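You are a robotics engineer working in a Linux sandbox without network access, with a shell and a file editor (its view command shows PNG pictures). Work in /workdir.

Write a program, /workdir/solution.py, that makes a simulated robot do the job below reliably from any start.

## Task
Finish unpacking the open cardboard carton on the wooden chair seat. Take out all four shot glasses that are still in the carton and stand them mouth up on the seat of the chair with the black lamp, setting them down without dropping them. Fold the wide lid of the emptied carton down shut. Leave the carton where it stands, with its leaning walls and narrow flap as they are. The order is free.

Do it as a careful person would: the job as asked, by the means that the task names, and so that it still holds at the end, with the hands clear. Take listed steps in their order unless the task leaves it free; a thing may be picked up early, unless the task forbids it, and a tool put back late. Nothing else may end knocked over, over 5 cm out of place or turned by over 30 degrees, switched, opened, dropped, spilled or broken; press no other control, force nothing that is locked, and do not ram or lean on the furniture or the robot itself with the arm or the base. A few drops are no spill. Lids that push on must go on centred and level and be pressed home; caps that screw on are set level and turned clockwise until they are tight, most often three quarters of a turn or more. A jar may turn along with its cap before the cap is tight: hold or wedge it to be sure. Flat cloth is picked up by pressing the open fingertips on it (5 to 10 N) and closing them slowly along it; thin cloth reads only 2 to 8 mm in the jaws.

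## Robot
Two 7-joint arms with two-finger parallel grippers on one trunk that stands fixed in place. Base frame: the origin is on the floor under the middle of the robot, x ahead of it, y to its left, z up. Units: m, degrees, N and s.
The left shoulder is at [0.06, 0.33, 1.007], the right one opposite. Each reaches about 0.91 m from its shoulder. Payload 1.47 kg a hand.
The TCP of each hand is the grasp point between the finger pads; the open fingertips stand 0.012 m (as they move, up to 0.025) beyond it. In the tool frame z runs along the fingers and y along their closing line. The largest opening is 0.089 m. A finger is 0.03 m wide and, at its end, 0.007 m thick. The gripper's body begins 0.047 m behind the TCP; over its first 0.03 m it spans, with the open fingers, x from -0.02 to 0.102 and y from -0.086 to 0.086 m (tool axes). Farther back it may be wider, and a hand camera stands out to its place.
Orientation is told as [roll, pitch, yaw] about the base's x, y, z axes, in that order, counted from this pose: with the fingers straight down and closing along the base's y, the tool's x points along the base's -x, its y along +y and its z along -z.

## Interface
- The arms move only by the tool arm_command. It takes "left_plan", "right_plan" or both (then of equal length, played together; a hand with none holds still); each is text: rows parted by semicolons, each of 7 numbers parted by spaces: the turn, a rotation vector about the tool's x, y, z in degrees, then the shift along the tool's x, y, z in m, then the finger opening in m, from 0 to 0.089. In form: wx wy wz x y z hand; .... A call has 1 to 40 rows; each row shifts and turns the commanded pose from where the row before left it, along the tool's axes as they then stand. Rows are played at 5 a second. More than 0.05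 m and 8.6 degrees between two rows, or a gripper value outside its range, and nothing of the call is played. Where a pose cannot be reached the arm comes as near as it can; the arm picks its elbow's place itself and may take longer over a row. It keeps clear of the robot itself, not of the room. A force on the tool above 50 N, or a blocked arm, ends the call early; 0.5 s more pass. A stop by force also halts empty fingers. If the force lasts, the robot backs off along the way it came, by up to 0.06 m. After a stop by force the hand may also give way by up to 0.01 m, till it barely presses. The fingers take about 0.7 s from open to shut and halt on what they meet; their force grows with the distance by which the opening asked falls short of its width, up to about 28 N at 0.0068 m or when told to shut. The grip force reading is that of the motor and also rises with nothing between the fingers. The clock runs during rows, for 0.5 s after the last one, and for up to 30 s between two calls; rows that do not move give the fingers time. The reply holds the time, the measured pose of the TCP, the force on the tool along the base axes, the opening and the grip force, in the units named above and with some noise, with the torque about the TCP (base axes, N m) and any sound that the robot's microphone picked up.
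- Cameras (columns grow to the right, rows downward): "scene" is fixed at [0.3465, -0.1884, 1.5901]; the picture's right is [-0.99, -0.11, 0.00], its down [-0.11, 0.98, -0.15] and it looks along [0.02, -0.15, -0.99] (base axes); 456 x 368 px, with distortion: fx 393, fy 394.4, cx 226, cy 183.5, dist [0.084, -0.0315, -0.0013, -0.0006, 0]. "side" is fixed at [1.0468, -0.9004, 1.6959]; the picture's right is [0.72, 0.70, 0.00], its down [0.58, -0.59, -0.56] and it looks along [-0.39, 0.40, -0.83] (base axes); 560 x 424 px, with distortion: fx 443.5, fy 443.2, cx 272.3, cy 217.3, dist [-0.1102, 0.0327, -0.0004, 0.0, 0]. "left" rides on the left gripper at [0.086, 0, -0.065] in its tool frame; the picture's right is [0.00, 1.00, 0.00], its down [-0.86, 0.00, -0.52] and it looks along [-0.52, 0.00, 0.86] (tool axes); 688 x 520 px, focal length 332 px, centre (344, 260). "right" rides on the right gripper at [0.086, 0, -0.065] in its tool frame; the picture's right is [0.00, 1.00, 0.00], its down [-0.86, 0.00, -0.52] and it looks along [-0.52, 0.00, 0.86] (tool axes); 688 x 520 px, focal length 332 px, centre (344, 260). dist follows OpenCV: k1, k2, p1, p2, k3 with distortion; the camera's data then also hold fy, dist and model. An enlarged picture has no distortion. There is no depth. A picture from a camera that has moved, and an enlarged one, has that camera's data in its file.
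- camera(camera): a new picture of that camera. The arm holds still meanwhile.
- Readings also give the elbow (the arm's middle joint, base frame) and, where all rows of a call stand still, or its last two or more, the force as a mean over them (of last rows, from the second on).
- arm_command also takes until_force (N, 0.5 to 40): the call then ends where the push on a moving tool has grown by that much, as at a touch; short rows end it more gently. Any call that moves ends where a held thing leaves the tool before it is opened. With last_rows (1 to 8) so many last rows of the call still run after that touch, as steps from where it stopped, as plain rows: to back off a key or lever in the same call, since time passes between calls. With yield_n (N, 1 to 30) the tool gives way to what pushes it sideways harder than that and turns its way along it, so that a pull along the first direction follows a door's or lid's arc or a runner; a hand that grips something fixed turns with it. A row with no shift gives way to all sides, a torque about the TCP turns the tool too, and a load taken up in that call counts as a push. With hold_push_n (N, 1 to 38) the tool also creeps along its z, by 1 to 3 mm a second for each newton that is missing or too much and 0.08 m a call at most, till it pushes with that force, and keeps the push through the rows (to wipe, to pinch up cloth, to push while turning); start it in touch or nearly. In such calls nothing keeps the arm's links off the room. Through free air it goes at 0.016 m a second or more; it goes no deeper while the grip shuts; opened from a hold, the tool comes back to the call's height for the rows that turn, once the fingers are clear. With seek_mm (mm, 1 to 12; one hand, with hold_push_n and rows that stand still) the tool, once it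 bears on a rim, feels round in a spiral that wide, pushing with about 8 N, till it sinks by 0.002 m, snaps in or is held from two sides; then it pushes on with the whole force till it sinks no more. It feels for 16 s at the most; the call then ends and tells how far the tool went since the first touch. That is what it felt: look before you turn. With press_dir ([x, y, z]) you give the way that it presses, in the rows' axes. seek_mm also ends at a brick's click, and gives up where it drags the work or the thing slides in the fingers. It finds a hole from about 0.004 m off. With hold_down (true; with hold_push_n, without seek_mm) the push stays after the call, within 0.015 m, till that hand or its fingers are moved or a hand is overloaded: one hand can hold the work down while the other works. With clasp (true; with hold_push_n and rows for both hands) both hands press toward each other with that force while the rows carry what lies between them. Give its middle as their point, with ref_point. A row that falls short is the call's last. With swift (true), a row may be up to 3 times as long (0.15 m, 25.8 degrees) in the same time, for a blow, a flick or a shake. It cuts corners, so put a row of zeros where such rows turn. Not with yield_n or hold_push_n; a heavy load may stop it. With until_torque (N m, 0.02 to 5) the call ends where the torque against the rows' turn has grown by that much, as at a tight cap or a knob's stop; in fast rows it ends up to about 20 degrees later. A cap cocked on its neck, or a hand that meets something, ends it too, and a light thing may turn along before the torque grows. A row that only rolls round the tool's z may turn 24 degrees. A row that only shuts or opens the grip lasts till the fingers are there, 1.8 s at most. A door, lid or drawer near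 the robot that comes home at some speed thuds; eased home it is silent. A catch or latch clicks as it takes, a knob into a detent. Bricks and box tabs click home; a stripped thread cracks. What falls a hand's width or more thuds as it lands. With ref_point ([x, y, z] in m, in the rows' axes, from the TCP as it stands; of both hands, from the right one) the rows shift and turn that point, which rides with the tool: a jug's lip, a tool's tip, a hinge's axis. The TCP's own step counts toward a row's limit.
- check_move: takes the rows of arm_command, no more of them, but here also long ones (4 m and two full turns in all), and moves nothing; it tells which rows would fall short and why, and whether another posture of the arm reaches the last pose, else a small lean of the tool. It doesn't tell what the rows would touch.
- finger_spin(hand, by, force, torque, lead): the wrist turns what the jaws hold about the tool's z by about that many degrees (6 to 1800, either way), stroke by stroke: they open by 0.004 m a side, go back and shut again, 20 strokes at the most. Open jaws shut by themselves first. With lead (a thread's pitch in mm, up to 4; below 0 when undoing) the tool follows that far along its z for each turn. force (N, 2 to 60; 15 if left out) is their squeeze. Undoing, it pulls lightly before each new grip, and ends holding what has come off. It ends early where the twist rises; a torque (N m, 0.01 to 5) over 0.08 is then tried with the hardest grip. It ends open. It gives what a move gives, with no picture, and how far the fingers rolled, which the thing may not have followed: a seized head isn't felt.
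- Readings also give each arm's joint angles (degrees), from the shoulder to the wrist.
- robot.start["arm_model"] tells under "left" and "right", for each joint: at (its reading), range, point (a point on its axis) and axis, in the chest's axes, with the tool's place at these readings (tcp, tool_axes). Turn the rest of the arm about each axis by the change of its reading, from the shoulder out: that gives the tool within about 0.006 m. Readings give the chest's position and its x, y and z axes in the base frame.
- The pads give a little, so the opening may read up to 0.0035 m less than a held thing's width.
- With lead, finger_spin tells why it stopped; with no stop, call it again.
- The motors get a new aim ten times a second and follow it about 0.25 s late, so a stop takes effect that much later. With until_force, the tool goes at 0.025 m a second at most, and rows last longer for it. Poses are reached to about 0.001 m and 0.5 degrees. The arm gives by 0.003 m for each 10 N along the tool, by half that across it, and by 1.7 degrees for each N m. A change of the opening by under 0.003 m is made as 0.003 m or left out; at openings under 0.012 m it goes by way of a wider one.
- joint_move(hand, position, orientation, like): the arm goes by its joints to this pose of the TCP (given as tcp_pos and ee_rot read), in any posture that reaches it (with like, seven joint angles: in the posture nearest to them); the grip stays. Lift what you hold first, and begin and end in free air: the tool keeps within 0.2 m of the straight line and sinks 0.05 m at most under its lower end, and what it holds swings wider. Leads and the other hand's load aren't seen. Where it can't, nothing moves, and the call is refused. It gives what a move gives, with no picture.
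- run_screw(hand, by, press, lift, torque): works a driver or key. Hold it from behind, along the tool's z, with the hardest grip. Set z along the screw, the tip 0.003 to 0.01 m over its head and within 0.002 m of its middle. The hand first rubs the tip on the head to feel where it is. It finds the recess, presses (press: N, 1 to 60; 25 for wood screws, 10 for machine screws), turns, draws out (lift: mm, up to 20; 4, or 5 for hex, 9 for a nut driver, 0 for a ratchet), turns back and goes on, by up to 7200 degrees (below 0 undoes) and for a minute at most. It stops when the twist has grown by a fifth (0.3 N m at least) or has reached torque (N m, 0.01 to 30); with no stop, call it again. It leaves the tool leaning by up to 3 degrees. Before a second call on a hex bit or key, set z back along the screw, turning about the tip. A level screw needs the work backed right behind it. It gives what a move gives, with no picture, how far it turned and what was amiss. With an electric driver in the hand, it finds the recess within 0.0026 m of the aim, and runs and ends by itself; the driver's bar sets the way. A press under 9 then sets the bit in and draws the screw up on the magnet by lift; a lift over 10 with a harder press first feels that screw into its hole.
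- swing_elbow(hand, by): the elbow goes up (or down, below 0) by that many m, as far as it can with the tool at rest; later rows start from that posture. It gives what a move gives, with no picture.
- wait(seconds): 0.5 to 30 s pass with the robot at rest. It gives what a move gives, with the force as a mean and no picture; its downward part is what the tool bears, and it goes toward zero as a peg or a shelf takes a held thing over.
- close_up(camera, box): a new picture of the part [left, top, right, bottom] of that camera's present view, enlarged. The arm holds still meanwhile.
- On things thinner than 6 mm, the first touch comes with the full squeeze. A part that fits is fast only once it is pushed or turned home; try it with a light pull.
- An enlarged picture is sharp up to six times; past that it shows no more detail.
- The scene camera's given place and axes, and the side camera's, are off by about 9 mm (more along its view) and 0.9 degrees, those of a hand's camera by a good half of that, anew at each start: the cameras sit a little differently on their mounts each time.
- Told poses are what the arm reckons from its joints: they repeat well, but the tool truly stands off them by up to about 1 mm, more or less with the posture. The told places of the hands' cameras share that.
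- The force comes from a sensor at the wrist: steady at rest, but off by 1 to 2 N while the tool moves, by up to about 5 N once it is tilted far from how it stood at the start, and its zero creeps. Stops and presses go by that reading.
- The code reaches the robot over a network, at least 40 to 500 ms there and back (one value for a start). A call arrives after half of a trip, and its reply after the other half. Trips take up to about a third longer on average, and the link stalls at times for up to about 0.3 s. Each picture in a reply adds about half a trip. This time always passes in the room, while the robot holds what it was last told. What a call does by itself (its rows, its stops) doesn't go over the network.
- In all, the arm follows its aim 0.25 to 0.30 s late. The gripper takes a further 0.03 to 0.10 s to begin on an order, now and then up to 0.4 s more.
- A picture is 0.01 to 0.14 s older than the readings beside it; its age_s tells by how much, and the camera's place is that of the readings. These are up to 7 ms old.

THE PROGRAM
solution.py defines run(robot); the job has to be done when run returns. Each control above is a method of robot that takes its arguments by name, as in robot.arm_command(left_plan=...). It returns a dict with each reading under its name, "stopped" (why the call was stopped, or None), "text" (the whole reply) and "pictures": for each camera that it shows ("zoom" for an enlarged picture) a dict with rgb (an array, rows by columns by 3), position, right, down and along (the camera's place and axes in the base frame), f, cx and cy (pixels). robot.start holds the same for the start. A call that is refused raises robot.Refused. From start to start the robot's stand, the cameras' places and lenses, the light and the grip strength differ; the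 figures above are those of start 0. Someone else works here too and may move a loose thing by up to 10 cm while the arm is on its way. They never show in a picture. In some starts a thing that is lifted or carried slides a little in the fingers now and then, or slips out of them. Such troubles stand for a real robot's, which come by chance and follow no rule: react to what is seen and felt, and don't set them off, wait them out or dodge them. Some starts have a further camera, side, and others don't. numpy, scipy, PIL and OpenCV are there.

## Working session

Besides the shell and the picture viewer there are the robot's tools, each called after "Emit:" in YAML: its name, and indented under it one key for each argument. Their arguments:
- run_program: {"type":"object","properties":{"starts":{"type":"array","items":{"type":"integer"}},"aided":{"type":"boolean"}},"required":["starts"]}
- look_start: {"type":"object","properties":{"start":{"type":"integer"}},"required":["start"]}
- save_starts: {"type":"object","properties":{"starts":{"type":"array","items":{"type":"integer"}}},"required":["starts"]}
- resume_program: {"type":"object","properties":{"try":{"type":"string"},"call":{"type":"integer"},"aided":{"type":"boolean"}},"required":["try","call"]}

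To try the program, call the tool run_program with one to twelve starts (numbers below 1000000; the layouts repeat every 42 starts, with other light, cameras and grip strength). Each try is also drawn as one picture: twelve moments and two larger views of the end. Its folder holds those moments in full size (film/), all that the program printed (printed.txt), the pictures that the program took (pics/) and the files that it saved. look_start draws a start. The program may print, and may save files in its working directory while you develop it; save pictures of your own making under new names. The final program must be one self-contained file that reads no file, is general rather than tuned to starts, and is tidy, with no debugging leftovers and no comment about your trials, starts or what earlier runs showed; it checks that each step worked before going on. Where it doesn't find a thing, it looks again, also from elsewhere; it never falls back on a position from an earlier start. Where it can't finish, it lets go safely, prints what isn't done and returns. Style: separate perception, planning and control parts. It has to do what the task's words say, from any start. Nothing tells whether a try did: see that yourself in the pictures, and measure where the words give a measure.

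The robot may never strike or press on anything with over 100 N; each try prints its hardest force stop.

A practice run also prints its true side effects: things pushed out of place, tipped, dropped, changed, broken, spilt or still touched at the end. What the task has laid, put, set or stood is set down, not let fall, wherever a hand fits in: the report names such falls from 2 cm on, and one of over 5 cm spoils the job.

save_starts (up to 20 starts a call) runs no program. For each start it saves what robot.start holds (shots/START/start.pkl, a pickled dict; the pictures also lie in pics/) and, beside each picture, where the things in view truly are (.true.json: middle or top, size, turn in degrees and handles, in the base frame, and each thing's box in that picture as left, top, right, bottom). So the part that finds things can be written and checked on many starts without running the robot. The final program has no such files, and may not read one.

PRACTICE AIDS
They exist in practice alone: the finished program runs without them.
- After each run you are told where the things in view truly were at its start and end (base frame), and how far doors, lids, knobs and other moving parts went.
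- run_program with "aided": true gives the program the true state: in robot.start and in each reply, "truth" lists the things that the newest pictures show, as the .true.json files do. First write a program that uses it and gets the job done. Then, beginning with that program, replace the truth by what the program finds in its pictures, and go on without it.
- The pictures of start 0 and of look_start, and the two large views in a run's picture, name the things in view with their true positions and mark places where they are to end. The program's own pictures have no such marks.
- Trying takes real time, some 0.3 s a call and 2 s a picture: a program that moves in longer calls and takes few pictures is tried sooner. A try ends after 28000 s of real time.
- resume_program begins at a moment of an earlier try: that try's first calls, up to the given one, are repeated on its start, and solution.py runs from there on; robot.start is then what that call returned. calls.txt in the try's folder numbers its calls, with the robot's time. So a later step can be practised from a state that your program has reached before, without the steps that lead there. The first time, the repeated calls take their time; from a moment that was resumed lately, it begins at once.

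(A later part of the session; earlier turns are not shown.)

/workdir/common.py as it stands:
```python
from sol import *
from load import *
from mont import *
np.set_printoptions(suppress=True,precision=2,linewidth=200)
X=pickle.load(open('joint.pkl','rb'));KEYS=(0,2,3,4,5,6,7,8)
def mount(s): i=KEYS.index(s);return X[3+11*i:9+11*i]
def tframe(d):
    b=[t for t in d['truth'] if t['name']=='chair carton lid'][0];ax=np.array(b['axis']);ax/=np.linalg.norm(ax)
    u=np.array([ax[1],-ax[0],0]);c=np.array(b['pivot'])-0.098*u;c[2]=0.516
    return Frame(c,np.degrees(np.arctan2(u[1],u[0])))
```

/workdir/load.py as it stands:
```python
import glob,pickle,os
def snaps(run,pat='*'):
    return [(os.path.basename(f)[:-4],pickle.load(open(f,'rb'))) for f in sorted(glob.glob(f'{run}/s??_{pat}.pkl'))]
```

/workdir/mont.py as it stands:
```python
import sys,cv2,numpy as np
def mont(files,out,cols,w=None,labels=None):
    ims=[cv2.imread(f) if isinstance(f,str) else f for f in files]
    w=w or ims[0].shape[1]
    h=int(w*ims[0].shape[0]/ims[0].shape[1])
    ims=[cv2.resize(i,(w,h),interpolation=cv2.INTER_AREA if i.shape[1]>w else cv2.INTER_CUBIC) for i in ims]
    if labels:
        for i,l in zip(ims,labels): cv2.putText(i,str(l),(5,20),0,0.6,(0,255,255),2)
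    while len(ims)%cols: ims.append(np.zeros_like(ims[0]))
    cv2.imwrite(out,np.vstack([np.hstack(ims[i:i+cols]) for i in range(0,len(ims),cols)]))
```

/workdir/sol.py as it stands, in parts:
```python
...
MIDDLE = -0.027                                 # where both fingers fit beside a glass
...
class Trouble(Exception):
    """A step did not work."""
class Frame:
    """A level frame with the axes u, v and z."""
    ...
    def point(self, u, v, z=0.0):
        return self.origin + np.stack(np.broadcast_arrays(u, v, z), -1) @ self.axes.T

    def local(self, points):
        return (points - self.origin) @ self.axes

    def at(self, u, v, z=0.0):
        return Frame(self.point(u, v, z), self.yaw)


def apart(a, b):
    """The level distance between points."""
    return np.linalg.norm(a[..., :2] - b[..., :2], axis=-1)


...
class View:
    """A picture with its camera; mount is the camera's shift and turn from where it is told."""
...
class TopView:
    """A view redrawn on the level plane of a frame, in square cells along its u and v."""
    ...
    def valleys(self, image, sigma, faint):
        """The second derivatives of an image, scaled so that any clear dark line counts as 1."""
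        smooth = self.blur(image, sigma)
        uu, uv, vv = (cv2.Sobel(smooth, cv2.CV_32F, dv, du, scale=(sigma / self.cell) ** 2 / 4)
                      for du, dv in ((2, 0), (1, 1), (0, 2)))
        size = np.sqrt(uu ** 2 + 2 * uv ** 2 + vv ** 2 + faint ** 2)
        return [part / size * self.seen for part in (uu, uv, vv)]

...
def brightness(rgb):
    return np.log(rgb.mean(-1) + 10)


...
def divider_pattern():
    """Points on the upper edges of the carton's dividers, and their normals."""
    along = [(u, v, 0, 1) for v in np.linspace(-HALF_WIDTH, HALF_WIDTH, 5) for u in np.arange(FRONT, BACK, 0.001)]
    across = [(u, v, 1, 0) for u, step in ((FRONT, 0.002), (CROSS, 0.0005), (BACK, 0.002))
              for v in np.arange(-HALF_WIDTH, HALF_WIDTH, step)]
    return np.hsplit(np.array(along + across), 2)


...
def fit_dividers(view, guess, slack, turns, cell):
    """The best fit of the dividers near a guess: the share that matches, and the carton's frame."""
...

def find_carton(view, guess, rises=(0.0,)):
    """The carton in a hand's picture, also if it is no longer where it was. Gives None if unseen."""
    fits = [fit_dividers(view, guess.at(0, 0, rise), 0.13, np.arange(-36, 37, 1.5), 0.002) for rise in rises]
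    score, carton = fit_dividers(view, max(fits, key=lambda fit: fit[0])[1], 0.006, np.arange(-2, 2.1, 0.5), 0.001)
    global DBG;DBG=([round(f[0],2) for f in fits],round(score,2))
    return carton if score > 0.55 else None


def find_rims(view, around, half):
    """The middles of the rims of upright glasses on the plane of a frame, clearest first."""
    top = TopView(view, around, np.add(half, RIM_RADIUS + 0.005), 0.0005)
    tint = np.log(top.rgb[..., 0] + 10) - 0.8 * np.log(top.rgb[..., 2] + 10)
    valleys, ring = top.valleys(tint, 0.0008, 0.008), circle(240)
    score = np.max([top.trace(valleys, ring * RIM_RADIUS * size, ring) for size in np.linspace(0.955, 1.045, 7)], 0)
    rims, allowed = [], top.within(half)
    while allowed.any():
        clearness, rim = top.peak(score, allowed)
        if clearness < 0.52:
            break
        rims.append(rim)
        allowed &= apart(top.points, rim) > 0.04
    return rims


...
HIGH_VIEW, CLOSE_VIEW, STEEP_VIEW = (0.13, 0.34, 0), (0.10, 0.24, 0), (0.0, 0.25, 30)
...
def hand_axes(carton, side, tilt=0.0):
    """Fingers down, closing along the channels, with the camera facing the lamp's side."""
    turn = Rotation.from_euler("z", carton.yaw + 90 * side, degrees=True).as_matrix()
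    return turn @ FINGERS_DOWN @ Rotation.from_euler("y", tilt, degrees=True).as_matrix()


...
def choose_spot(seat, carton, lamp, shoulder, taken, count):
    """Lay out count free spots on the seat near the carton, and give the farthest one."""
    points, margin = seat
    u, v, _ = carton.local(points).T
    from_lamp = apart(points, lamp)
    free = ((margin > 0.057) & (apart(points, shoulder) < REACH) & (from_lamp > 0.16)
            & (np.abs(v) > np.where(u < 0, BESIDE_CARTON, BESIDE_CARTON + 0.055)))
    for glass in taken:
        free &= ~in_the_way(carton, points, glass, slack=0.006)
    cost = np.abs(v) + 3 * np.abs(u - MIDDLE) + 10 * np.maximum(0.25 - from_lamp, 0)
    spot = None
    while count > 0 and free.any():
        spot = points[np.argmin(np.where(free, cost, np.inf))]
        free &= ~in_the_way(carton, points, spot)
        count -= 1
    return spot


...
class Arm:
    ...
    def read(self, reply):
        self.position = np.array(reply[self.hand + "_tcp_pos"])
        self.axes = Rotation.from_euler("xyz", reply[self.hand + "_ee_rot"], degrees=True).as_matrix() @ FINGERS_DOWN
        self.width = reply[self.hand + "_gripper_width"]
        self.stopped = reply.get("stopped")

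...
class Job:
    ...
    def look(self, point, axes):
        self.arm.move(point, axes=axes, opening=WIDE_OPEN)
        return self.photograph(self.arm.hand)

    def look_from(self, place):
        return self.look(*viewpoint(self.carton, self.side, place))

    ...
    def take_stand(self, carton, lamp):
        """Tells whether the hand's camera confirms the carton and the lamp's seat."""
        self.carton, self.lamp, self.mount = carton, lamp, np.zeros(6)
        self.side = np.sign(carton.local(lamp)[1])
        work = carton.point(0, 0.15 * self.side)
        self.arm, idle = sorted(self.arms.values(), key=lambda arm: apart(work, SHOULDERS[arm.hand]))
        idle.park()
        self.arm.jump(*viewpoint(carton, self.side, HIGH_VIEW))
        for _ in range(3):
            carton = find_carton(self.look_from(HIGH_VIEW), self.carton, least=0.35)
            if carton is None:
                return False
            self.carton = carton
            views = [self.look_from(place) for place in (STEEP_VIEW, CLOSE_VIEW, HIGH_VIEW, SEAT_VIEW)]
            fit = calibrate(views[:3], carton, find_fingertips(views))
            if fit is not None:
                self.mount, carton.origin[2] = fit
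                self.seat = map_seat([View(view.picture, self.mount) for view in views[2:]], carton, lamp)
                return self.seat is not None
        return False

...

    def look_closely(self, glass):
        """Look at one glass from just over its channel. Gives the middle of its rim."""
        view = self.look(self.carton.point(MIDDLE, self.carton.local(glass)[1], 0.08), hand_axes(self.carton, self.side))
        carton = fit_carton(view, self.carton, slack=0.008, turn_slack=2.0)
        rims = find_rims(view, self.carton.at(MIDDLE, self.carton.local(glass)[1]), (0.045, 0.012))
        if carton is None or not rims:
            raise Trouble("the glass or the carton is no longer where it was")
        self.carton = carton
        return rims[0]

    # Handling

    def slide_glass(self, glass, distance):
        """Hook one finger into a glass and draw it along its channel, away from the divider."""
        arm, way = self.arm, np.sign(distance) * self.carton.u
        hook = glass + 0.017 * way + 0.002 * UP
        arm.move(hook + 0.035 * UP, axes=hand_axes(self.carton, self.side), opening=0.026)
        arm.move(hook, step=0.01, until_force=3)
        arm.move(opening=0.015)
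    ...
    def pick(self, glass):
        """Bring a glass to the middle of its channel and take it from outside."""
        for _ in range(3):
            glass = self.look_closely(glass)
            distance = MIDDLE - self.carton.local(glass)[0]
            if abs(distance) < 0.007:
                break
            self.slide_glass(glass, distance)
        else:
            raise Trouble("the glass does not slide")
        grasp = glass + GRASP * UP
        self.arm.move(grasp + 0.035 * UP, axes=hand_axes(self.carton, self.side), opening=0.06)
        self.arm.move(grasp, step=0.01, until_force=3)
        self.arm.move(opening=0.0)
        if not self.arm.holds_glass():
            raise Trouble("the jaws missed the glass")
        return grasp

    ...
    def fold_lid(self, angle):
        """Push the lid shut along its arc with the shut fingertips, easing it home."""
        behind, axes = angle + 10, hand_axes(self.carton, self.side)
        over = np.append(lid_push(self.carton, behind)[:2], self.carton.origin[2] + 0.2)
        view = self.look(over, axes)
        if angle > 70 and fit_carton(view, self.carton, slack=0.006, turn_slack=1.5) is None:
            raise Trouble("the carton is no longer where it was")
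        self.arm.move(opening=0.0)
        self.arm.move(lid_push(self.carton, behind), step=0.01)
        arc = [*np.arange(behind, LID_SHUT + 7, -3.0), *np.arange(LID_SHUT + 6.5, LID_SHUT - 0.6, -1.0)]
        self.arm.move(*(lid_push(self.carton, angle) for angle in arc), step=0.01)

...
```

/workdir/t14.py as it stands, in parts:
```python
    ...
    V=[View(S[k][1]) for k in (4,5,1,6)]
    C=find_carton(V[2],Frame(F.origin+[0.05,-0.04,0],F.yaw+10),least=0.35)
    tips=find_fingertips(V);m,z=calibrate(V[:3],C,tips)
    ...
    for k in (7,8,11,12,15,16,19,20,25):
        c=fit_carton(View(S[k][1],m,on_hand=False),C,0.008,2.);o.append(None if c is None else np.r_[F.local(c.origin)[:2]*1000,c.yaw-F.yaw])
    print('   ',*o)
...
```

```bash
cd /workdir && python - <<'E'
s=open('sol.py').read()
a=s.index('def find_carton(');b=s.index('def find_rims(')
new='''def confirm_carton(view, guess):
    """The carton's frame, fitted closely, if it stands about where it is thought to. Else None."""
    score, carton = fit_dividers(view, guess, 0.007, np.arange(-2, 2.1, 0.5), 0.001)
    return carton if score > 0.63 else None


def find_carton(view, guess, rises=(0.0,)):
    """The carton in a hand's picture, also if it is no longer where it was. None if unseen."""
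    fits = [fit_dividers(view, guess.at(0, 0, rise), 0.13, np.arange(-36, 37, 1.5), 0.002) for rise in rises]
    return confirm_carton(view, max(fits, key=lambda fit: fit[0])[1])


'''
s=s[:a]+new+s[b:]
s=s.replace("find_carton(self.look_from(HIGH_VIEW), self.carton, least=0.35)","find_carton(self.look_from(HIGH_VIEW), self.carton, np.arange(-0.024, 0.025, 0.006))")
a=s.index('    def look_closely(');b=s.index('    # Handling')
new='''    def look_closely(self, glass):
        """Look at one glass from just over its channel. Gives the middle of its rim."""
        channel = self.carton.at(MIDDLE, self.carton.local(glass)[1])
        view = self.look(channel.point(0, 0, 0.08), hand_axes(self.carton, self.side))
        carton, rims = confirm_carton(view, self.carton), find_rims(view, channel, (0.04, 0.006))
        if not rims or carton is None and apart(rims[0], glass) > 0.008:
            raise Trouble("the glass or the carton is no longer where it was")
        self.carton = carton or self.carton
        return rims[0]

'''
s=s[:a]+new+s[b:]
s=s.replace('''            self.slide_glass(glass, distance)
        else:''','''            self.slide_glass(glass, distance)
            glass = glass + distance * self.carton.u
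        else:''')
s=s.replace("fit_carton(view, self.carton, slack=0.006, turn_slack=1.5) is None","confirm_carton(view, self.carton) is None")
open('sol.py','w').write(s)
t=open('t14.py').read()
t=t.replace(",least=0.35)",",np.arange(-0.024, 0.025, 0.006))").replace("fit_carton(View(S[k][1],m,on_hand=False),C,0.008,2.)","confirm_carton(View(S[k][1],m,on_hand=False),C)")
open('t14.py','w').write(t)
E
grep -n "fit_carton\|DBG" sol.py; time python t14.py
```

```text
0 [-0.8  0.3  0. ] 0.5 [180.9 338.2 502.2 337. ] [ 0.3 -1.4  0.2] [0.  0.2 0.2] 515.4 4.8
    [(1, (array([1. , 1.5]), 0.5)), (4, (array([-0.4,  1. ]), 0.5)), (5, (array([-0.2,  1.1]), 0.5)), (24, (array([-0.3,  0.9]), 0.5)), (27, None)]
    [-1.   0.9  0.5] [-1.   0.6  0.5] [-0.7  0.5  0.5] [-0.7  0.6  1. ] [0.1 0.6 0.5] None None None [-0.2  0.6  0.5]
    lamp [ 279.9 -396.5  -51.6] None lid [87.5, None, 14.5, 14.5] row [array([  -6.2, -224.5]), array([  -6.1, -163.7]), array([  -2.5, -342.5]), array([  -6. , -286.3])] empty []
    spots [ -23.5 -342.5] [ -24.1 -280.5] [ -24.6 -220.5] [ -25.1 -160.5]
2 [-1.1  3.5  6. ] 1.0 [174.2 343.2 520.8 339. ] [-2.1 -0.3  7.7] [0.2 0.6 0.6] 515.0 4.8
    [(1, (array([1. , 0.8]), 0.5)), (4, (array([0.4, 0.9]), 0.5)), (5, (array([1. , 0.8]), 0.5)), (24, (array([1. , 0.7]), 0.5)), (27, None)]
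    [0.3 0.4 0.5] [0.1 0.4 0.5] [0.3 0.2 0.5] None [ 0.7 -0.1  0.5] None None None [ 0.8 -0.1  0.5]
    lamp [ 275.2 -394.5  -52. ] None lid [86.5, None, 15.0, 15.0] row [array([  -4.6, -225.1]), array([  -0.8, -284.8]), array([  -4.4, -164.6]), array([  -0.1, -343.9])] empty []
    spots [ -19.5 -340.5] [ -22.1 -280.5] [ -24.6 -220.5] [ -25.1 -160.5]
3 [-8.   5.4  6. ] -0.0 [159.1 335.  499.  332. ] [3.  0.7 5.9] [-0.2  0.6  0.3] 517.2 4.9
    [(1, (array([-0.5,  0. ]), -0.0)), (4, (array([-1.9, -0.3]), -0.0)), (5, (array([-1.1, -0.9]), -0.0)), (24, (array([-1.4, -0.3]), -0.0)), (27, None)]
    [-1.3 -0.3 -0. ] [-1.8 -0.4  0.5] [-1.3 -0.9  0.5] [-1.3 -0.3 -0. ] [-1.4 -0.4 -0. ] None None None [-0.5 -0.8 -0. ]
    lamp [ 273.3 -395.3  -49.8] None lid [None, None, 14.0, 14.5] row [array([  -5.2, -165.2]), array([  -6.6, -226.1]), array([  -3.6, -284.2]), array([  -2.8, -342. ])] empty []
    spots [ -25. -342.] [ -27. -282.] [ -29. -222.] [ -29. -162.]
4 [-5.1  3.3  6. ] 0.0 [164.5 336.2 499.5 336. ] [2.5 0.4 4.3] [ 0.2  0.4 -0. ] 516.2 5.9
    [(1, (array([0.1, 1.5]), 0.5)), (4, (array([-0.7,  1.4]), 0.5)), (5, (array([-0.5,  1.3]), 0.5)), (24, (array([-0.7,  0.9]), 0.0)), (27, None)]
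    [-1.3  1.4  0.5] [-1.2  1.1  0.5] [-0.8  1.   0.5] [-0.8  1.5  0.5] None None None None [0.1 0.7 0.5]
    lamp [ 275.1 -393.2  -50.8] None lid [87.0, None, 14.5, 14.5] row [array([  -5.6, -225.3]), array([   0.1, -284.8]), array([  -5.5, -165.6]), array([  -1.3, -342.7])] empty []
    spots [ -21.5 -340.5] [ -24.1 -280.5] [ -24.6 -220.5] [ -25.1 -160.5]
5 [ 1.9 -3.6 12. ] 0.5 [188.1 354.8 526.8 354. ] [-5.5 -4.   5.3] [ 0.7  0.6 -0. ] 516.7 6.4
    [(1, (array([0.9, 0.1]), 0.5)), (4, (array([-0.1,  0.1]), 0.5)), (5, (array([ 0.1, -0. ]), 0.5)), (24, (array([0.2, 0.3]), 0.5)), (27, None)]
    [-0.4  0.6  0.5] [0.1 0.3 0.5] [-0.2  0.3  0.5] None [0.4 0.3 0.5] None None [-0.1  0.9  0. ] [ 0.8 -0.2  0.5]
    lamp [ 273.9 -398.2  -50.3] None lid [87.0, None, 15.0, 16.0] row [array([  -6.1, -225.3]), array([  -3.2, -285.5]), array([  -6.7, -163.7]), array([  -1.2, -343.6])] empty []
    spots [ -23.5 -344.5] [ -24.  -282.5] [ -24.6 -222.5] [ -25.1 -162.5]
6 [-0.8 -0.1  6. ] -0.0 [181.8 336.8 512.5 336. ] [-1.8  0.1  3.1] [0.3 0.3 0.1] 517.0 6.2
    [(1, (array([-0.2, -0.9]), 0.5)), (4, (array([-1.1, -0.6]), -0.0)), (5, (array([-0.7, -0.9]), -0.0)), (24, (array([-0.1, -1. ]), -0.0)), (27, None)]
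    [-1.7 -0.4  0.5] [-1.4 -0.8 -0. ] [-1.2 -0.5  0.5] None None None None None [ 0.8 -0.3 -0. ]
    lamp [ 270.2 -396.9  -50. ] None lid [87.0, None, 15.0, 15.5] row [array([  -3.9, -166.4]), array([  -5.2, -225. ]), array([  -3.4, -284.1]), array([  -1.4, -343. ])] empty []
    spots [ -25. -342.] [ -27. -282.] [ -27. -222.] [ -27. -162.]
7 [ 4.  -8.4  6. ] 0.0 [189.8 355.2 517.4 356. ] [-3.2 -5.3  1.9] [ 0.7  0.  -0.1] 514.7 5.8
    [(1, (array([ 1.1, -1.4]), 0.0)), (4, (array([ 0.2, -1.2]), 0.0)), (5, (array([ 1.1, -1.1]), 0.0)), (24, (array([ 0.5, -0.4]), 0.0)), (27, None)]
    [ 0.  -1.5  0. ] [-0.2 -1.4  0. ] [-0.1 -1.1  0. ] [ 0.3 -1.4  0.5] [ 0.1 -1.3  0. ] None None None [ 1.1 -0.4  0. ]
    lamp [ 273.9 -403.   -52.3] None lid [86.5, None, 15.0, 14.5] row [array([  -5., -226.]), array([  -5.9, -165.4]), array([  -1.4, -284.6]), array([  -0.9, -344.5])] empty []
    spots [ -23. -346.] [ -25. -284.] [ -25. -224.] [ -25. -164.]
8 [-5.2  0.4  0. ] 0.0 [175.6 332.8 490.2 330.8] [ 1.8 -0.1 -2. ] [-0.   0.7  0.2] 515.9 5.9
    [(1, (array([1.7, 1. ]), 0.5)), (4, (array([1.1, 0.6]), 0.0)), (5, (array([1.2, 0.8]), 0.5)), (24, (array([1., 1.]), 0.5)), (27, None)]
    [0.2 0.7 0.5] [0.4 0.9 0.5] [0.6 1.  0.5] [0.3 0.5 0.5] None None None None [1.2 0.6 0.5]
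    lamp [ 277.9 -394.1  -51.1] None lid [87.0, None, 15.0, 15.0] row [array([  -4.3, -164. ]), array([  -4.4, -224.9]), array([  -1.4, -284.5]), array([  -0.7, -343.5])] empty []
    spots [ -21.5 -346.5] [ -22.  -284.5] [ -24.6 -222.5] [ -25.1 -162.5]
real	1m52.179s
user	1m50.896s
sys	0m0.542s
```

View /workdir/view/a.png

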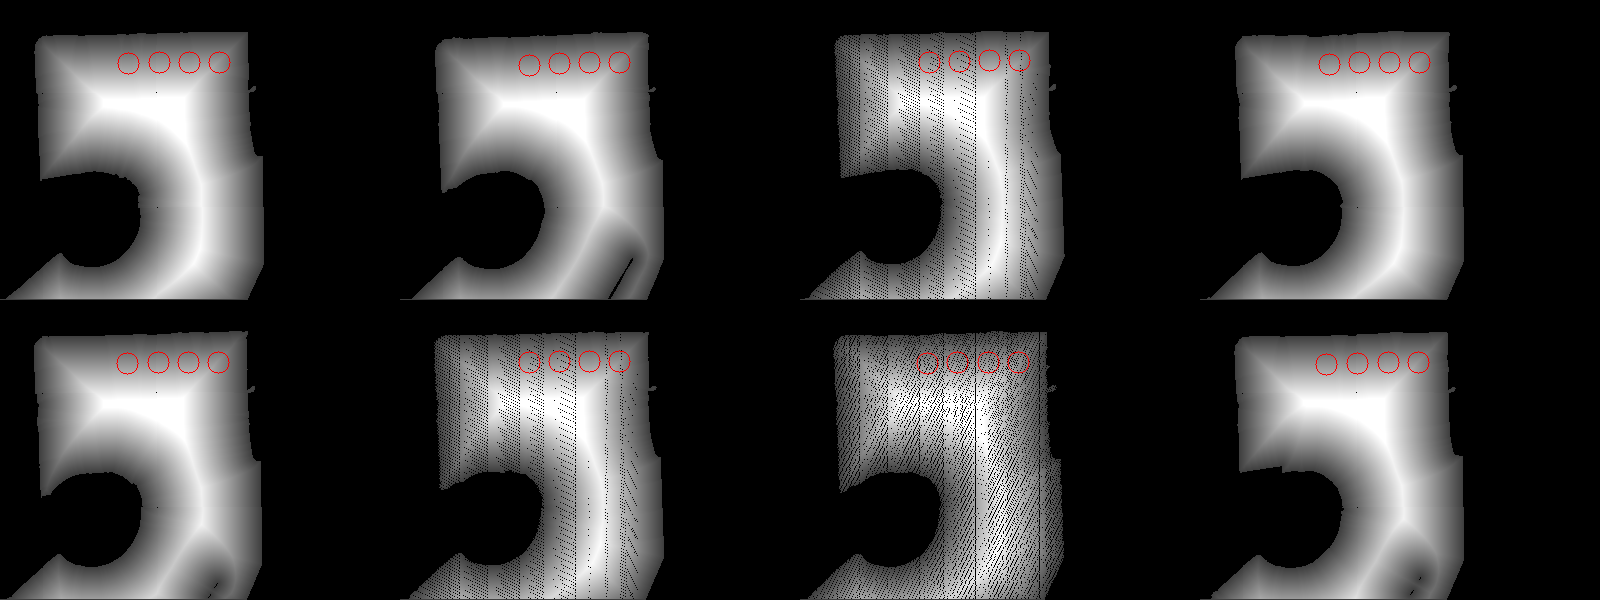

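```bash
cd /workdir && sed -i 's/(margin > 0.057)/(margin > 0.066)/' sol.py && cat > devtail.py <<'E'


# ---- dev tail ----
import time as _time, pickle as _pickle
_LOG = None
def _log(*a):
    print(*a, file=_LOG, flush=True)
def _fmt(x):
    if isinstance(x, Frame): return f"F({np.round(x.origin,4)},{x.yaw:.1f})"
    if isinstance(x, np.ndarray): return str(np.round(x,4)) if x.size < 13 else f"arr{x.shape}"
    if isinstance(x, (list, tuple)): return "[" + ", ".join(_fmt(y) for y in x) + "]"
    if isinstance(x, float): return f"{x:.3f}"
    return str(x)[:40]
def _wrap(name):
    f = globals()[name]
    def g(*a, **k):
        r = f(*a, **k); _log("    ", name, _fmt(r)); return r
    globals()[name] = g
for _n in "spot_carton confirm_carton find_rims find_fingertips calibrate find_lamp find_lid choose_spot".split(): _wrap(_n)
_fd = fit_dividers
def fit_dividers(view, guess, slack, turns, cell):
    r = _fd(view, guess, slack, turns, cell)
    if cell < 0.0015: _log("      dividers", _fmt(r))
    return r
def _wrapm(name):
    f = getattr(Job, name)
    def g(self, *a, **k):
        _log("==", name, _fmt(list(a))); return f(self, *a, **k)
    setattr(Job, name, g)
for _n in [n for n in vars(Job) if callable(getattr(Job, n)) and n[0] != "_" and n not in ("photograph", "look", "look_from", "room_views")]: _wrapm(_n)
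class _Robot:
    def __init__(s, r): s.r = r; s.start = r.start; s.Refused = r.Refused; s.n = 0
    def __getattr__(s, name):
        def call(**k):
            s.n += 1
            r = getattr(s.r, name)(**k)
            if name == "camera":
                _log(f"  #{s.n} camera", k["camera"]); _pickle.dump(dict(r["pictures"][k["camera"]], truth=r.get("truth")), open(f"c{s.n:03d}.pkl", "wb"))
            else:
                h = k.get("hand") or ("left" if "left_plan" in k else "right")
                extra = [x[:120] for x in r["text"].split("\n") if not x.startswith(("left", "right", "chest", "t:"))]
                _log(f"  #{s.n}", name[:5], h[0], r.get("t"), r[h + "_tcp_pos"], r[h + "_ee_rot"], "F", r[h + "_ft_force"], "w", r[h + "_gripper_width"], r[h + "_grip_force"], extra)
            return r
        return call
_run = run
def run(robot):
    global _LOG
    _LOG = open("log.txt", "w"); np.set_printoptions(suppress=True, linewidth=200)
    _pickle.dump(robot.start, open("start.pkl", "wb"))
    _run(_Robot(robot))
E
cat sol.py devtail.py > solution.py && python -c "import solution"
```

```text
(no output)
```

Emit:
run_program:
  starts: [10]

```text
start 10: the program ran to its end; ended at 222 s after 150 calls; force stops 0; side effects: none; picture: runs/011_start10/film.png
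truly, at the start (base frame, m): shot glass middle [0.377, 0.031, 0.484], turned 138.0 degrees; right chair seat top [0.774, -0.124, 0.45], turned -45.0 degrees; shot glass middle [0.522, -0.044, 0.484], turned -87.0 degrees; shot glass middle [0.451, 0.031, 0.484], turned 147.0 degrees; shot glass middle [0.448, -0.044, 0.484], turned 139.0 degrees; chair carton lid middle [0.536, 0.077, 0.581], turned to 72.0 degrees (shut 0.0, open 100.0); chair carton slotted tuck middle [0.349, -0.103, 0.537], turned to 0.0 degrees (shut 0.0, open 80.0); chair carton top flap middle [0.361, -0.092, 0.514], turned to 100.0 degrees (shut 0.0, open 100.0); chair carton front wall middle [0.393, -0.06, 0.475], turned to 45.0 degrees (shut 0.0, open 90.0); left wooden chair middle [0.496, 0.25, 0.467], turned -45.0 degrees; chair carton back wall middle [0.534, 0.074, 0.485], turned to 14.0 degrees (shut 0.0, open 90.0); chair carton middle [0.469, 0.012, 0.483], turned -46.0 degrees
truly, at the end (base frame, m): shot glass middle [0.578, -0.125, 0.482], turned 139.0 degrees; right chair seat top [0.774, -0.124, 0.45], turned -45.0 degrees; shot glass middle [0.711, -0.25, 0.482], turned -82.0 degrees; shot glass middle [0.624, -0.168, 0.482], turned 152.0 degrees; shot glass middle [0.668, -0.208, 0.482], turned 140.0 degrees; chair carton lid middle [0.537, 0.077, 0.58], turned to 72.0 degrees (shut 0.0, open 100.0); chair carton slotted tuck middle [0.349, -0.103, 0.536], turned to 0.0 degrees (shut 0.0, open 80.0); chair carton top flap middle [0.36, -0.092, 0.513], turned to 100.3 degrees (shut 0.0, open 100.0); chair carton middle [0.469, 0.012, 0.483], turned -46.0 degrees; chair carton front wall middle [0.393, -0.061, 0.475], turned to 45.6 degrees (shut 0.0, open 90.0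); chair carton back wall middle [0.534, 0.074, 0.485], turned to 14.1 degrees (shut 0.0, open 90.0); left wooden chair middle [0.496, 0.25, 0.467], turned -45.0 degrees
truly, parts that move: chair carton lid turns from 0 (shut) to 100 (open) degrees: 72 at the start, 72 to 72 on the way, 72 at the end; chair carton slotted tuck turns from 0 (shut) to 80 (open) degrees: 0 at the start, 0 to 0 on the way, 0 at the end; chair carton top flap turns from 0 (shut) to 100 (open) degrees: 100 at the start, 100 to 100.3 on the way, 100.3 at the end; chair carton front wall turns from 0 (shut) to 90 (open) degrees: 45 at the start, 45 to 45.6 on the way, 45.6 at the end; chair carton back wall turns from 0 (shut) to 90 (open) degrees: 14 at the start, 14 to 14.1 on the way, 14.1 at the end; lamp head turns from -20 (shut) to 70 (open) degrees: -0.1 at the start, -0.1 to -0.1 on the way, -0.1 at the end; lamp button slides from 0 (shut) to 2 (open) mm: -0 at the start, -0 to -0 on the way, -0 at the end; shelf carton front wall turns from 0 (shut) to 90 (open) degrees: -0 at the start, -0 to -0 on the way, -0 at the end
Trying again: the carton is no longer where it was.
Trying again: the carton is no longer where it was.
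Trying again: the carton is no longer where it was.
Trying again: the carton is no longer where it was.
Not done: the lid is not shut.
```

```bash
cd /workdir && cut -c1-230 runs/011_start10/log.txt | head -120; echo ......; cut -c1-230 runs/011_start10/log.txt | grep -n -A40 "== shut_lid" | head -60
```

```text
== survey []
     spot_carton [1.694, F([0.4643 0.0118 0.516 ],44.0)]
     find_lamp [ 0.9341 -0.0889  0.465 ]
== take_stand [F([0.4643 0.0118 0.516 ],44.0), [ 0.9341 -0.0889  0.465 ]]
  #1 arm_c l 7.3 [0.2807, 0.3996, 0.9511] [0.0, 0.0, 0.0] F [-0.2, 0.0, -0.4] w 0.0889 0.0 []
  #2 joint r 9.9 [0.4141, 0.0238, 0.7914] [-0.2, 0.1, -46.1] F [0.1, -0.3, 0.1] w 0.0889 0.1 []
  #3 arm_c r 11.4 [0.4145, 0.0248, 0.7904] [-0.2, 0.0, -46.1] F [-0.4, -0.1, -0.3] w 0.0889 0.0 []
  #4 camera right
      dividers [0.677, F([0.4706 0.0058 0.51  ],44.0)]
     confirm_carton F([0.4706 0.0058 0.51  ],44.0)
  #5 arm_c r 17.7 [0.481, -0.0419, 0.6611] [0.6, 29.9, -45.4] F [-0.3, 0.1, -0.4] w 0.0889 0.0 []
  #6 camera right
  #7 arm_c r 19.9 [0.4431, -0.0033, 0.6842] [0.3, 0.1, -45.9] F [-0.1, -0.2, -0.3] w 0.0889 0.2 []
  #8 camera right
  #9 arm_c r 21.9 [0.421, 0.019, 0.7846] [0.2, -0.1, -46.0] F [-0.1, -0.2, -0.3] w 0.0889 0.2 []
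  #10 camera right
  #11 arm_c r 24.0 [0.5878, -0.1527, 0.7355] [0.2, 0.1, -45.9] F [-0.2, 0.2, 0.3] w 0.0889 0.0 []
  #12 camera right
     find_fingertips [[190.7785 330.    ]
 [489.375  327.75  ]]
     find_rims [[ 0.4486 -0.0437  0.51  ], [0.4511 0.0286 0.51  ], [0.3796 0.0285 0.51  ], [ 0.5212 -0.0433  0.51  ]]
     find_rims [[0.3816 0.0256 0.51  ], [ 0.4509 -0.0484  0.51  ], [0.4541 0.0256 0.51  ], [ 0.5231 -0.0479  0.51  ]]
     find_rims [[0.3806 0.0243 0.51  ], [ 0.45   -0.0498  0.51  ], [ 0.523  -0.0498  0.51  ], [0.4535 0.0246 0.51  ]]
     calibrate [[-0.0003  0.     -0.0077  0.0032  0.0118  0.0053], 0.518]
== unpack []
== take_stock []
== count_standing [[-0.110, 0.290, 0]]
  #13 arm_c r 28.9 [0.5871, -0.1536, 0.742] [0.2, -0.1, -46.0] F [-0.2, -0.1, -0.2] w 0.0889 0.1 []
  #14 camera right
     find_lamp [ 0.9362 -0.0832  0.4667]
     find_rims []
== count_packed [[0.100, 0.240, 0]]
== locate_carton [[0.100, 0.240, 0]]
  #15 arm_c r 31.5 [0.4411, -0.003, 0.692] [-0.3, -0.2, -45.9] F [-0.1, 0.0, -0.1] w 0.0889 0.1 []
  #16 camera right
      dividers [0.563, F([0.4696 0.0118 0.5177],44.0)]
     confirm_carton None
  #17 arm_c r 33.7 [0.4211, 0.0189, 0.7929] [-0.1, -0.2, -45.9] F [-0.1, -0.1, 0.0] w 0.0889 0.0 []
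  #18 camera right
      dividers [0.706, F([0.4697 0.0124 0.5177],44.0)]
     confirm_carton F([0.4697 0.0124 0.5177],44.0)
     find_rims [[0.3799 0.0311 0.5177], [ 0.5221 -0.0427  0.5177], [ 0.4491 -0.0426  0.5177], [0.4527 0.0315 0.5177]]
== unpack_glass [[ 0.5221 -0.0427  0.5177]]
     choose_spot [ 0.7092 -0.2505  0.4517]
== pick [[ 0.5221 -0.0427  0.5177]]
== look_closely [[ 0.5221 -0.0427  0.5177]]
  #19 arm_c r 37.5 [0.5028, -0.0612, 0.5983] [-0.1, 0.0, -46.1] F [-0.1, -0.3, -0.2] w 0.0889 0.1 []
  #20 camera right
      dividers [0.467, F([0.4691 0.0113 0.5177],44.5)]
     confirm_carton None
     find_rims [[ 0.5224 -0.0427  0.5177]]
== slide_glass [[ 0.5224 -0.0427  0.5177], -0.027]
  #21 arm_c r 39.5 [0.5089, -0.0553, 0.5546] [-0.1, 0.0, -46.1] F [0.3, 0.0, -0.3] w 0.026 0.1 []
  #22 arm_c r 41.7 [0.5092, -0.0541, 0.5192] [-0.1, 0.0, -46.0] F [-0.1, -0.4, 0.0] w 0.026 0.0 []
  #23 arm_c r 42.6 [0.5092, -0.0542, 0.5192] [-0.1, 0.0, -46.1] F [-0.1, -0.2, 0.0] w 0.0147 0.0 []
  #24 arm_c r 44.8 [0.4892, -0.0758, 0.5198] [0.0, 0.1, -46.0] F [0.2, 0.3, 1.4] w 0.0156 1.0 []
  #25 arm_c r 45.8 [0.491, -0.0738, 0.5192] [0.0, 0.1, -46.0] F [-0.3, -0.4, -0.2] w 0.0264 0.1 []
  #26 arm_c r 47.7 [0.4911, -0.0729, 0.5547] [0.0, 0.1, -46.0] F [0.0, -0.3, -0.4] w 0.0264 0.0 []
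== look_closely [[ 0.5032 -0.0612  0.5177]]
  #27 arm_c r 49.1 [0.5037, -0.0603, 0.5977] [0.1, 0.0, -46.1] F [0.0, -0.2, -0.2] w 0.0889 0.1 []
  #28 camera right
      dividers [0.450, F([0.4692 0.0114 0.5177],44.5)]
     confirm_carton None
     find_rims [[ 0.5083 -0.056   0.5177]]
== slide_glass [[ 0.5083 -0.056   0.5177], -0.007]
  #29 arm_c r 50.6 [0.4961, -0.0674, 0.5542] [0.1, 0.1, -46.1] F [0.0, -0.5, -0.3] w 0.026 0.1 []
  #30 arm_c r 52.5 [0.4967, -0.0681, 0.5197] [0.1, 0.1, -46.1] F [0.0, -0.5, 0.1] w 0.026 0.2 []
  #31 arm_c r 53.5 [0.4965, -0.0678, 0.5198] [0.1, 0.1, -46.1] F [-0.3, -0.5, 0.1] w 0.0147 0.1 []
  #32 arm_c r 54.6 [0.4882, -0.0753, 0.5204] [0.1, 0.1, -46.1] F [0.0, -0.4, -0.1] w 0.0147 0.2 []
  #33 arm_c r 55.6 [0.491, -0.072, 0.5193] [0.1, 0.1, -46.1] F [-0.1, 0.0, 0.0] w 0.026 0.1 []
  #34 arm_c r 56.8 [0.4907, -0.0732, 0.5548] [0.1, 0.1, -46.1] F [0.0, -0.3, -0.4] w 0.026 0.0 []
== look_closely [[ 0.5031 -0.0611  0.5177]]
  #35 arm_c r 58.2 [0.503, -0.0605, 0.5978] [-0.2, -0.3, -46.1] F [-0.1, -0.4, -0.3] w 0.0889 0.1 []
  #36 camera right
      dividers [0.460, F([0.4694 0.0111 0.5177],44.5)]
     confirm_carton None
     find_rims [[ 0.5068 -0.0573  0.5177]]
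  #37 arm_c r 59.7 [0.5066, -0.0579, 0.5488] [-0.1, 0.1, -46.1] F [-0.1, -0.3, 0.0] w 0.0601 0.1 []
  #38 arm_c r 61.6 [0.5066, -0.0573, 0.5134] [-0.1, 0.1, -46.1] F [-0.3, -0.5, -0.2] w 0.0601 0.0 []
  #39 arm_c r 63.1 [0.5066, -0.057, 0.5136] [0.0, 0.1, -46.1] F [0.1, -0.2, -0.1] w 0.0451 28.1 []
  #40 arm_c r 64.9 [0.5063, -0.057, 0.5919] [-0.1, 0.1, -46.1] F [0.0, -0.4, -0.6] w 0.0451 27.8 []
  #41 arm_c r 69.2 [0.709, -0.2497, 0.528] [0.0, 0.2, -46.1] F [0.1, -0.2, -0.6] w 0.0451 27.8 []
== set_down []
  #42 arm_c r 72.0 [0.71, -0.2494, 0.5113] [0.0, 0.1, -46.1] F [0.1, -0.6, 0.1] w 0.0451 27.5 ['stopped in row 11 (right hand): the force on the tool changed by as much as was asked; the commanded pose now lies on th']
  #43 arm_c r 73.0 [0.7099, -0.2494, 0.5113] [0.0, 0.1, -46.1] F [0.0, -0.3, -0.1] w 0.0649 0.1 []
== withdraw []
  #44 arm_c r 75.5 [0.7097, -0.249, 0.6883] [0.1, 0.1, -46.1] F [-0.1, -0.5, 0.2] w 0.0649 0.1 []
== take_stock []
== count_standing [[-0.110, 0.290, 0]]
  #45 arm_c r 77.1 [0.5856, -0.1492, 0.7425] [0.1, -0.1, -46.1] F [0.0, -0.6, 0.0] w 0.0889 0.0 []
  #46 camera right
     find_lamp [ 0.9363 -0.0819  0.4667]
     find_rims [[ 0.7099 -0.2453  0.5157]]
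== count_packed [[0.100, 0.240, 0]]
== locate_carton [[0.100, 0.240, 0]]
  #47 arm_c r 80.3 [0.4407, 0.0024, 0.6922] [0.1, -0.2, -45.6] F [0.0, -0.4, -0.2] w 0.0889 0.1 []
  #48 camera right
      dividers [0.507, F([0.4699 0.0116 0.5177],44.0)]
     confirm_carton None
  #49 arm_c r 83.1 [0.4188, 0.0246, 0.7923] [-0.2, -0.2, -45.7] F [0.2, -0.3, 0.0] w 0.0889 0.1 []
  #50 camera right
      dividers [0.690, F([0.4698 0.0122 0.5177],44.0)]
     confirm_carton F([0.4698 0.0122 0.5177],44.0)
     find_rims [[0.3799 0.0312 0.5177], [ 0.449  -0.0425  0.5177], [0.4524 0.0316 0.5177]]
== unpack_glass [[ 0.449  -0.0425  0.5177]]
     choose_spot [ 0.6676 -0.2073  0.4517]
== pick [[ 0.449  -0.0425  0.5177]]
== look_closely [[ 0.449  -0.0425  0.5177]]
  #51 arm_c r 86.3 [0.4673, -0.0237, 0.5973] [-0.2, 0.2, -45.8] F [-0.1, -0.4, -0.2] w 0.0889 0.0 []
  #52 camera right
      dividers [0.351, F([0.4691 0.011  0.5177],44.0)]
     confirm_carton None
     find_rims [[ 0.4501 -0.0424  0.5177]]
== slide_glass [[ 0.4501 -0.0424  0.5177], 0.025]
  #53 arm_c r 87.5 [0.4616, -0.0306, 0.5544] [-0.3, 0.2, -45.8] F [0.0, -0.2, 0.1] w 0.0255 0.0 []
  #54 arm_c r 89.5 [0.4623, -0.0304, 0.5197] [-0.3, 0.2, -45.8] F [-0.1, -0.5, -0.2] w 0.0255 0.1 []
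  #55 arm_c r 90.5 [0.4617, -0.0302, 0.5197] [-0.2, -0.1, -45.8] F [-0.2, -0.4, 0.0] w 0.0147 0.1 []
  #56 arm_c r 92.6 [0.4819, -0.0111, 0.5203] [-0.2, -0.1, -45.8] F [-0.2, -0.7, 0.3] w 0.0147 0.8 []
  #57 arm_c r 93.6 [0.4797, -0.0132, 0.5201] [-0.2, -0.1, -45.8] F [0.2, -0.5, 0.0] w 0.026 0.1 []
  #58 arm_c r 94.9 [0.4791, -0.0138, 0.5555] [-0.2, -0.1, -45.8] F [-0.1, -0.5, -0.2] w 0.026 0.1 []
......
252:== shut_lid []
253-== locate_carton [[0.130, 0.340, 0]]
254-  #123 arm_c r 196.7 [0.4197, 0.0258, 0.7921] [0.0, 0.0, -46.0] F [-0.2, -0.3, -0.1] w 0.0889 0.1 []
255-  #124 camera right
256-      dividers [0.673, F([0.4702 0.012  0.5177],44.0)]
257-     confirm_carton F([0.4702 0.012  0.5177],44.0)
258-     find_lid 86.000
259-== fold_lid [86.000]
260-  #125 arm_c r 199.7 [0.5547, 0.0947, 0.7185] [0.0, 0.0, -46.1] F [-0.1, -0.3, 0.0] w 0.0889 0.0 []
261-  #126 camera right
262-      dividers [0.619, F([0.4724 0.0138 0.5177],44.0)]
263-     confirm_carton None
264-== withdraw []
265-  #127 arm_c r 201.4 [0.5549, 0.0945, 0.7186] [0.0, 0.0, -46.1] F [-0.3, -0.3, 0.1] w 0.0889 0.0 []
266-  #128 arm_c r 203.2 [0.4206, 0.0236, 0.792] [0.1, 0.0, -46.1] F [-0.4, -0.1, 0.2] w 0.0889 0.1 []
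267-  #129 camera right
268-     find_lid 86.000
269-== locate_carton [[0.130, 0.340, 0]]
270-  #130 arm_c r 204.0 [0.4198, 0.0253, 0.7929] [0.0, 0.0, -46.0] F [-0.3, -0.5, 0.3] w 0.0889 0.0 []
271-  #131 camera right
272-      dividers [0.679, F([0.4702 0.012  0.5177],44.0)]
273-     confirm_carton F([0.4702 0.012  0.5177],44.0)
274-     find_lid 86.000
275-== fold_lid [86.000]
276-  #132 arm_c r 206.5 [0.5541, 0.0938, 0.7167] [-0.2, 0.1, -46.0] F [-0.1, 0.1, 0.3] w 0.0889 0.0 []
277-  #133 camera right
278-      dividers [0.606, F([0.4725 0.0138 0.5177],44.0)]
279-     confirm_carton None
280-== withdraw []
281-  #134 arm_c r 207.5 [0.5542, 0.0934, 0.7172] [0.0, 0.0, -46.1] F [-0.2, -0.3, 0.1] w 0.0889 0.1 []
282-  #135 arm_c r 209.8 [0.4212, 0.0249, 0.7927] [0.0, 0.0, -46.0] F [-0.3, -0.2, 0.1] w 0.0889 0.0 []
283-  #136 camera right
284-     find_lid 86.000
285-== locate_carton [[0.130, 0.340, 0]]
286-  #137 arm_c r 211.4 [0.4198, 0.0244, 0.7925] [0.0, 0.0, -46.0] F [-0.1, -0.5, -0.1] w 0.0889 0.2 []
287-  #138 camera right
288-      dividers [0.674, F([0.4702 0.0121 0.5177],44.0)]
289-     confirm_carton F([0.4702 0.0121 0.5177],44.0)
290-     find_lid 86.000
291-== fold_lid [86.000]
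292-  #139 arm_c r 213.7 [0.5552, 0.0938, 0.7183] [-0.2, 0.0, -46.1] F [-0.7, -0.3, 0.6] w 0.0889 0.1 []
```

View /workdir/runs/011_start10/film.png

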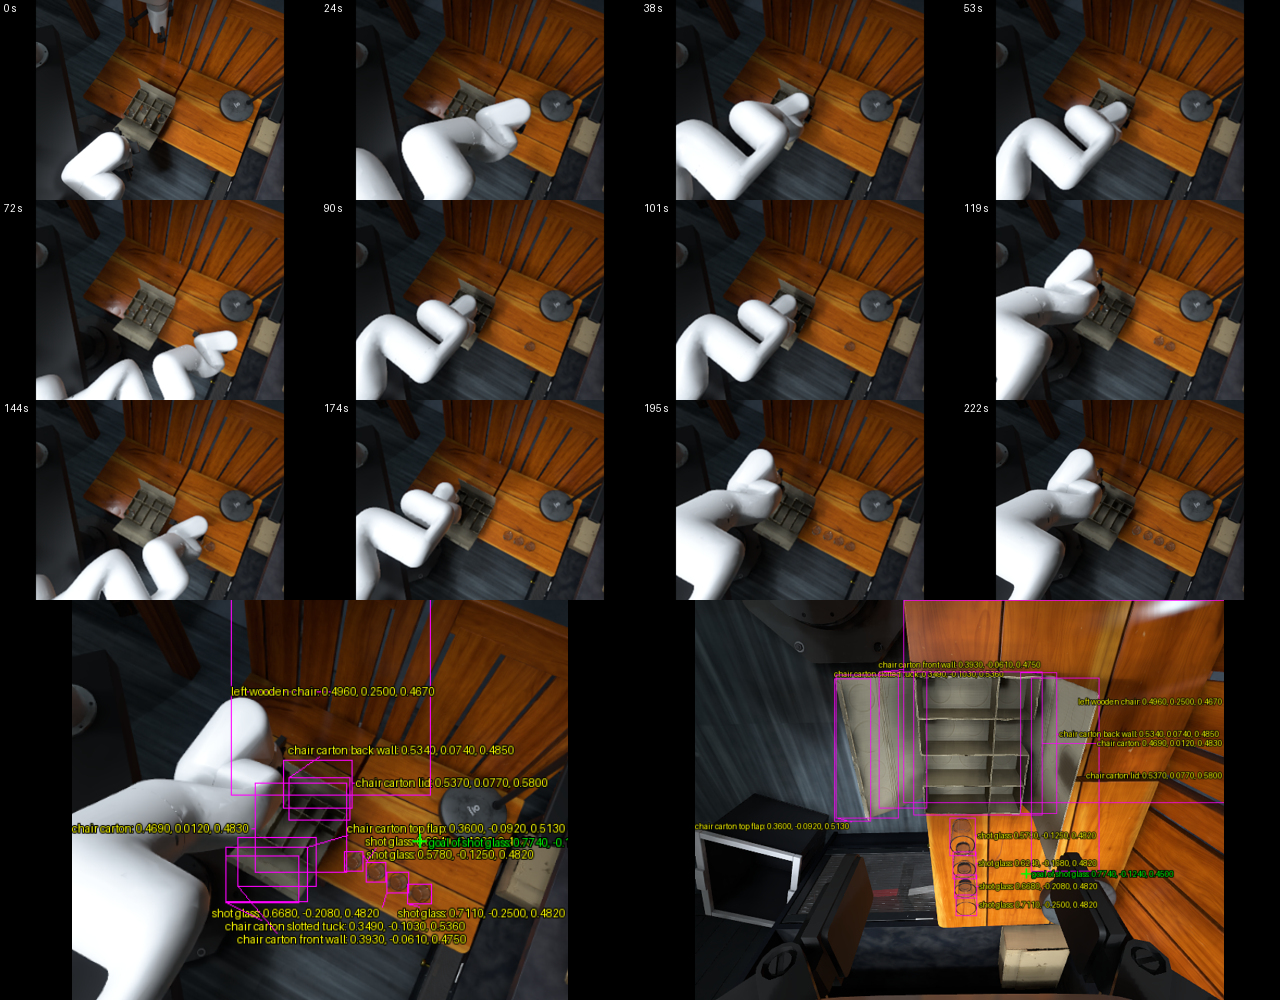

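```bash
cd /workdir && cat > t19.py <<'E'
from common import *
import pickle
m=np.array([-0.0003,0,-0.0077,0.0032,0.0118,0.0053]);F=Frame([0.4697,0.012,0.5177],44)
ims=[];ims2=[]
for k in (18,48,20,52,126):
    p=pickle.load(open(f'runs/011_start10/c{k:03d}.pkl','rb'))
    v=View(p,m);t=TopView(v,F,(0.125,0.125),0.0007)
    im=np.clip(t.rgb*(0.4+0.6*t.seen[...,None])*1.5,0,255).astype('u1')[...,::-1].copy();ims.append(im)
    t=TopView(v,F,(0.125,0.125),0.001)
    uu,uv,vv=t.valleys(-brightness(t.rgb),0.0018,0.03)
    im=np.dstack([np.clip(uu,0,1)*255,np.clip(vv,0,1)*255,0*uu]).astype('u1')
    L,_=divider_pattern()
    for q in L[::6]: im[int(round(q[0]/0.001+125)),int(round(q[1]/0.001+125)),2]=255
    ims2.append(cv2.resize(im,ims[0].shape[:2]))
mont(ims+ims2,'view/a.png',5,w=380)
E
python t19.py
```

```text
(no output)
```

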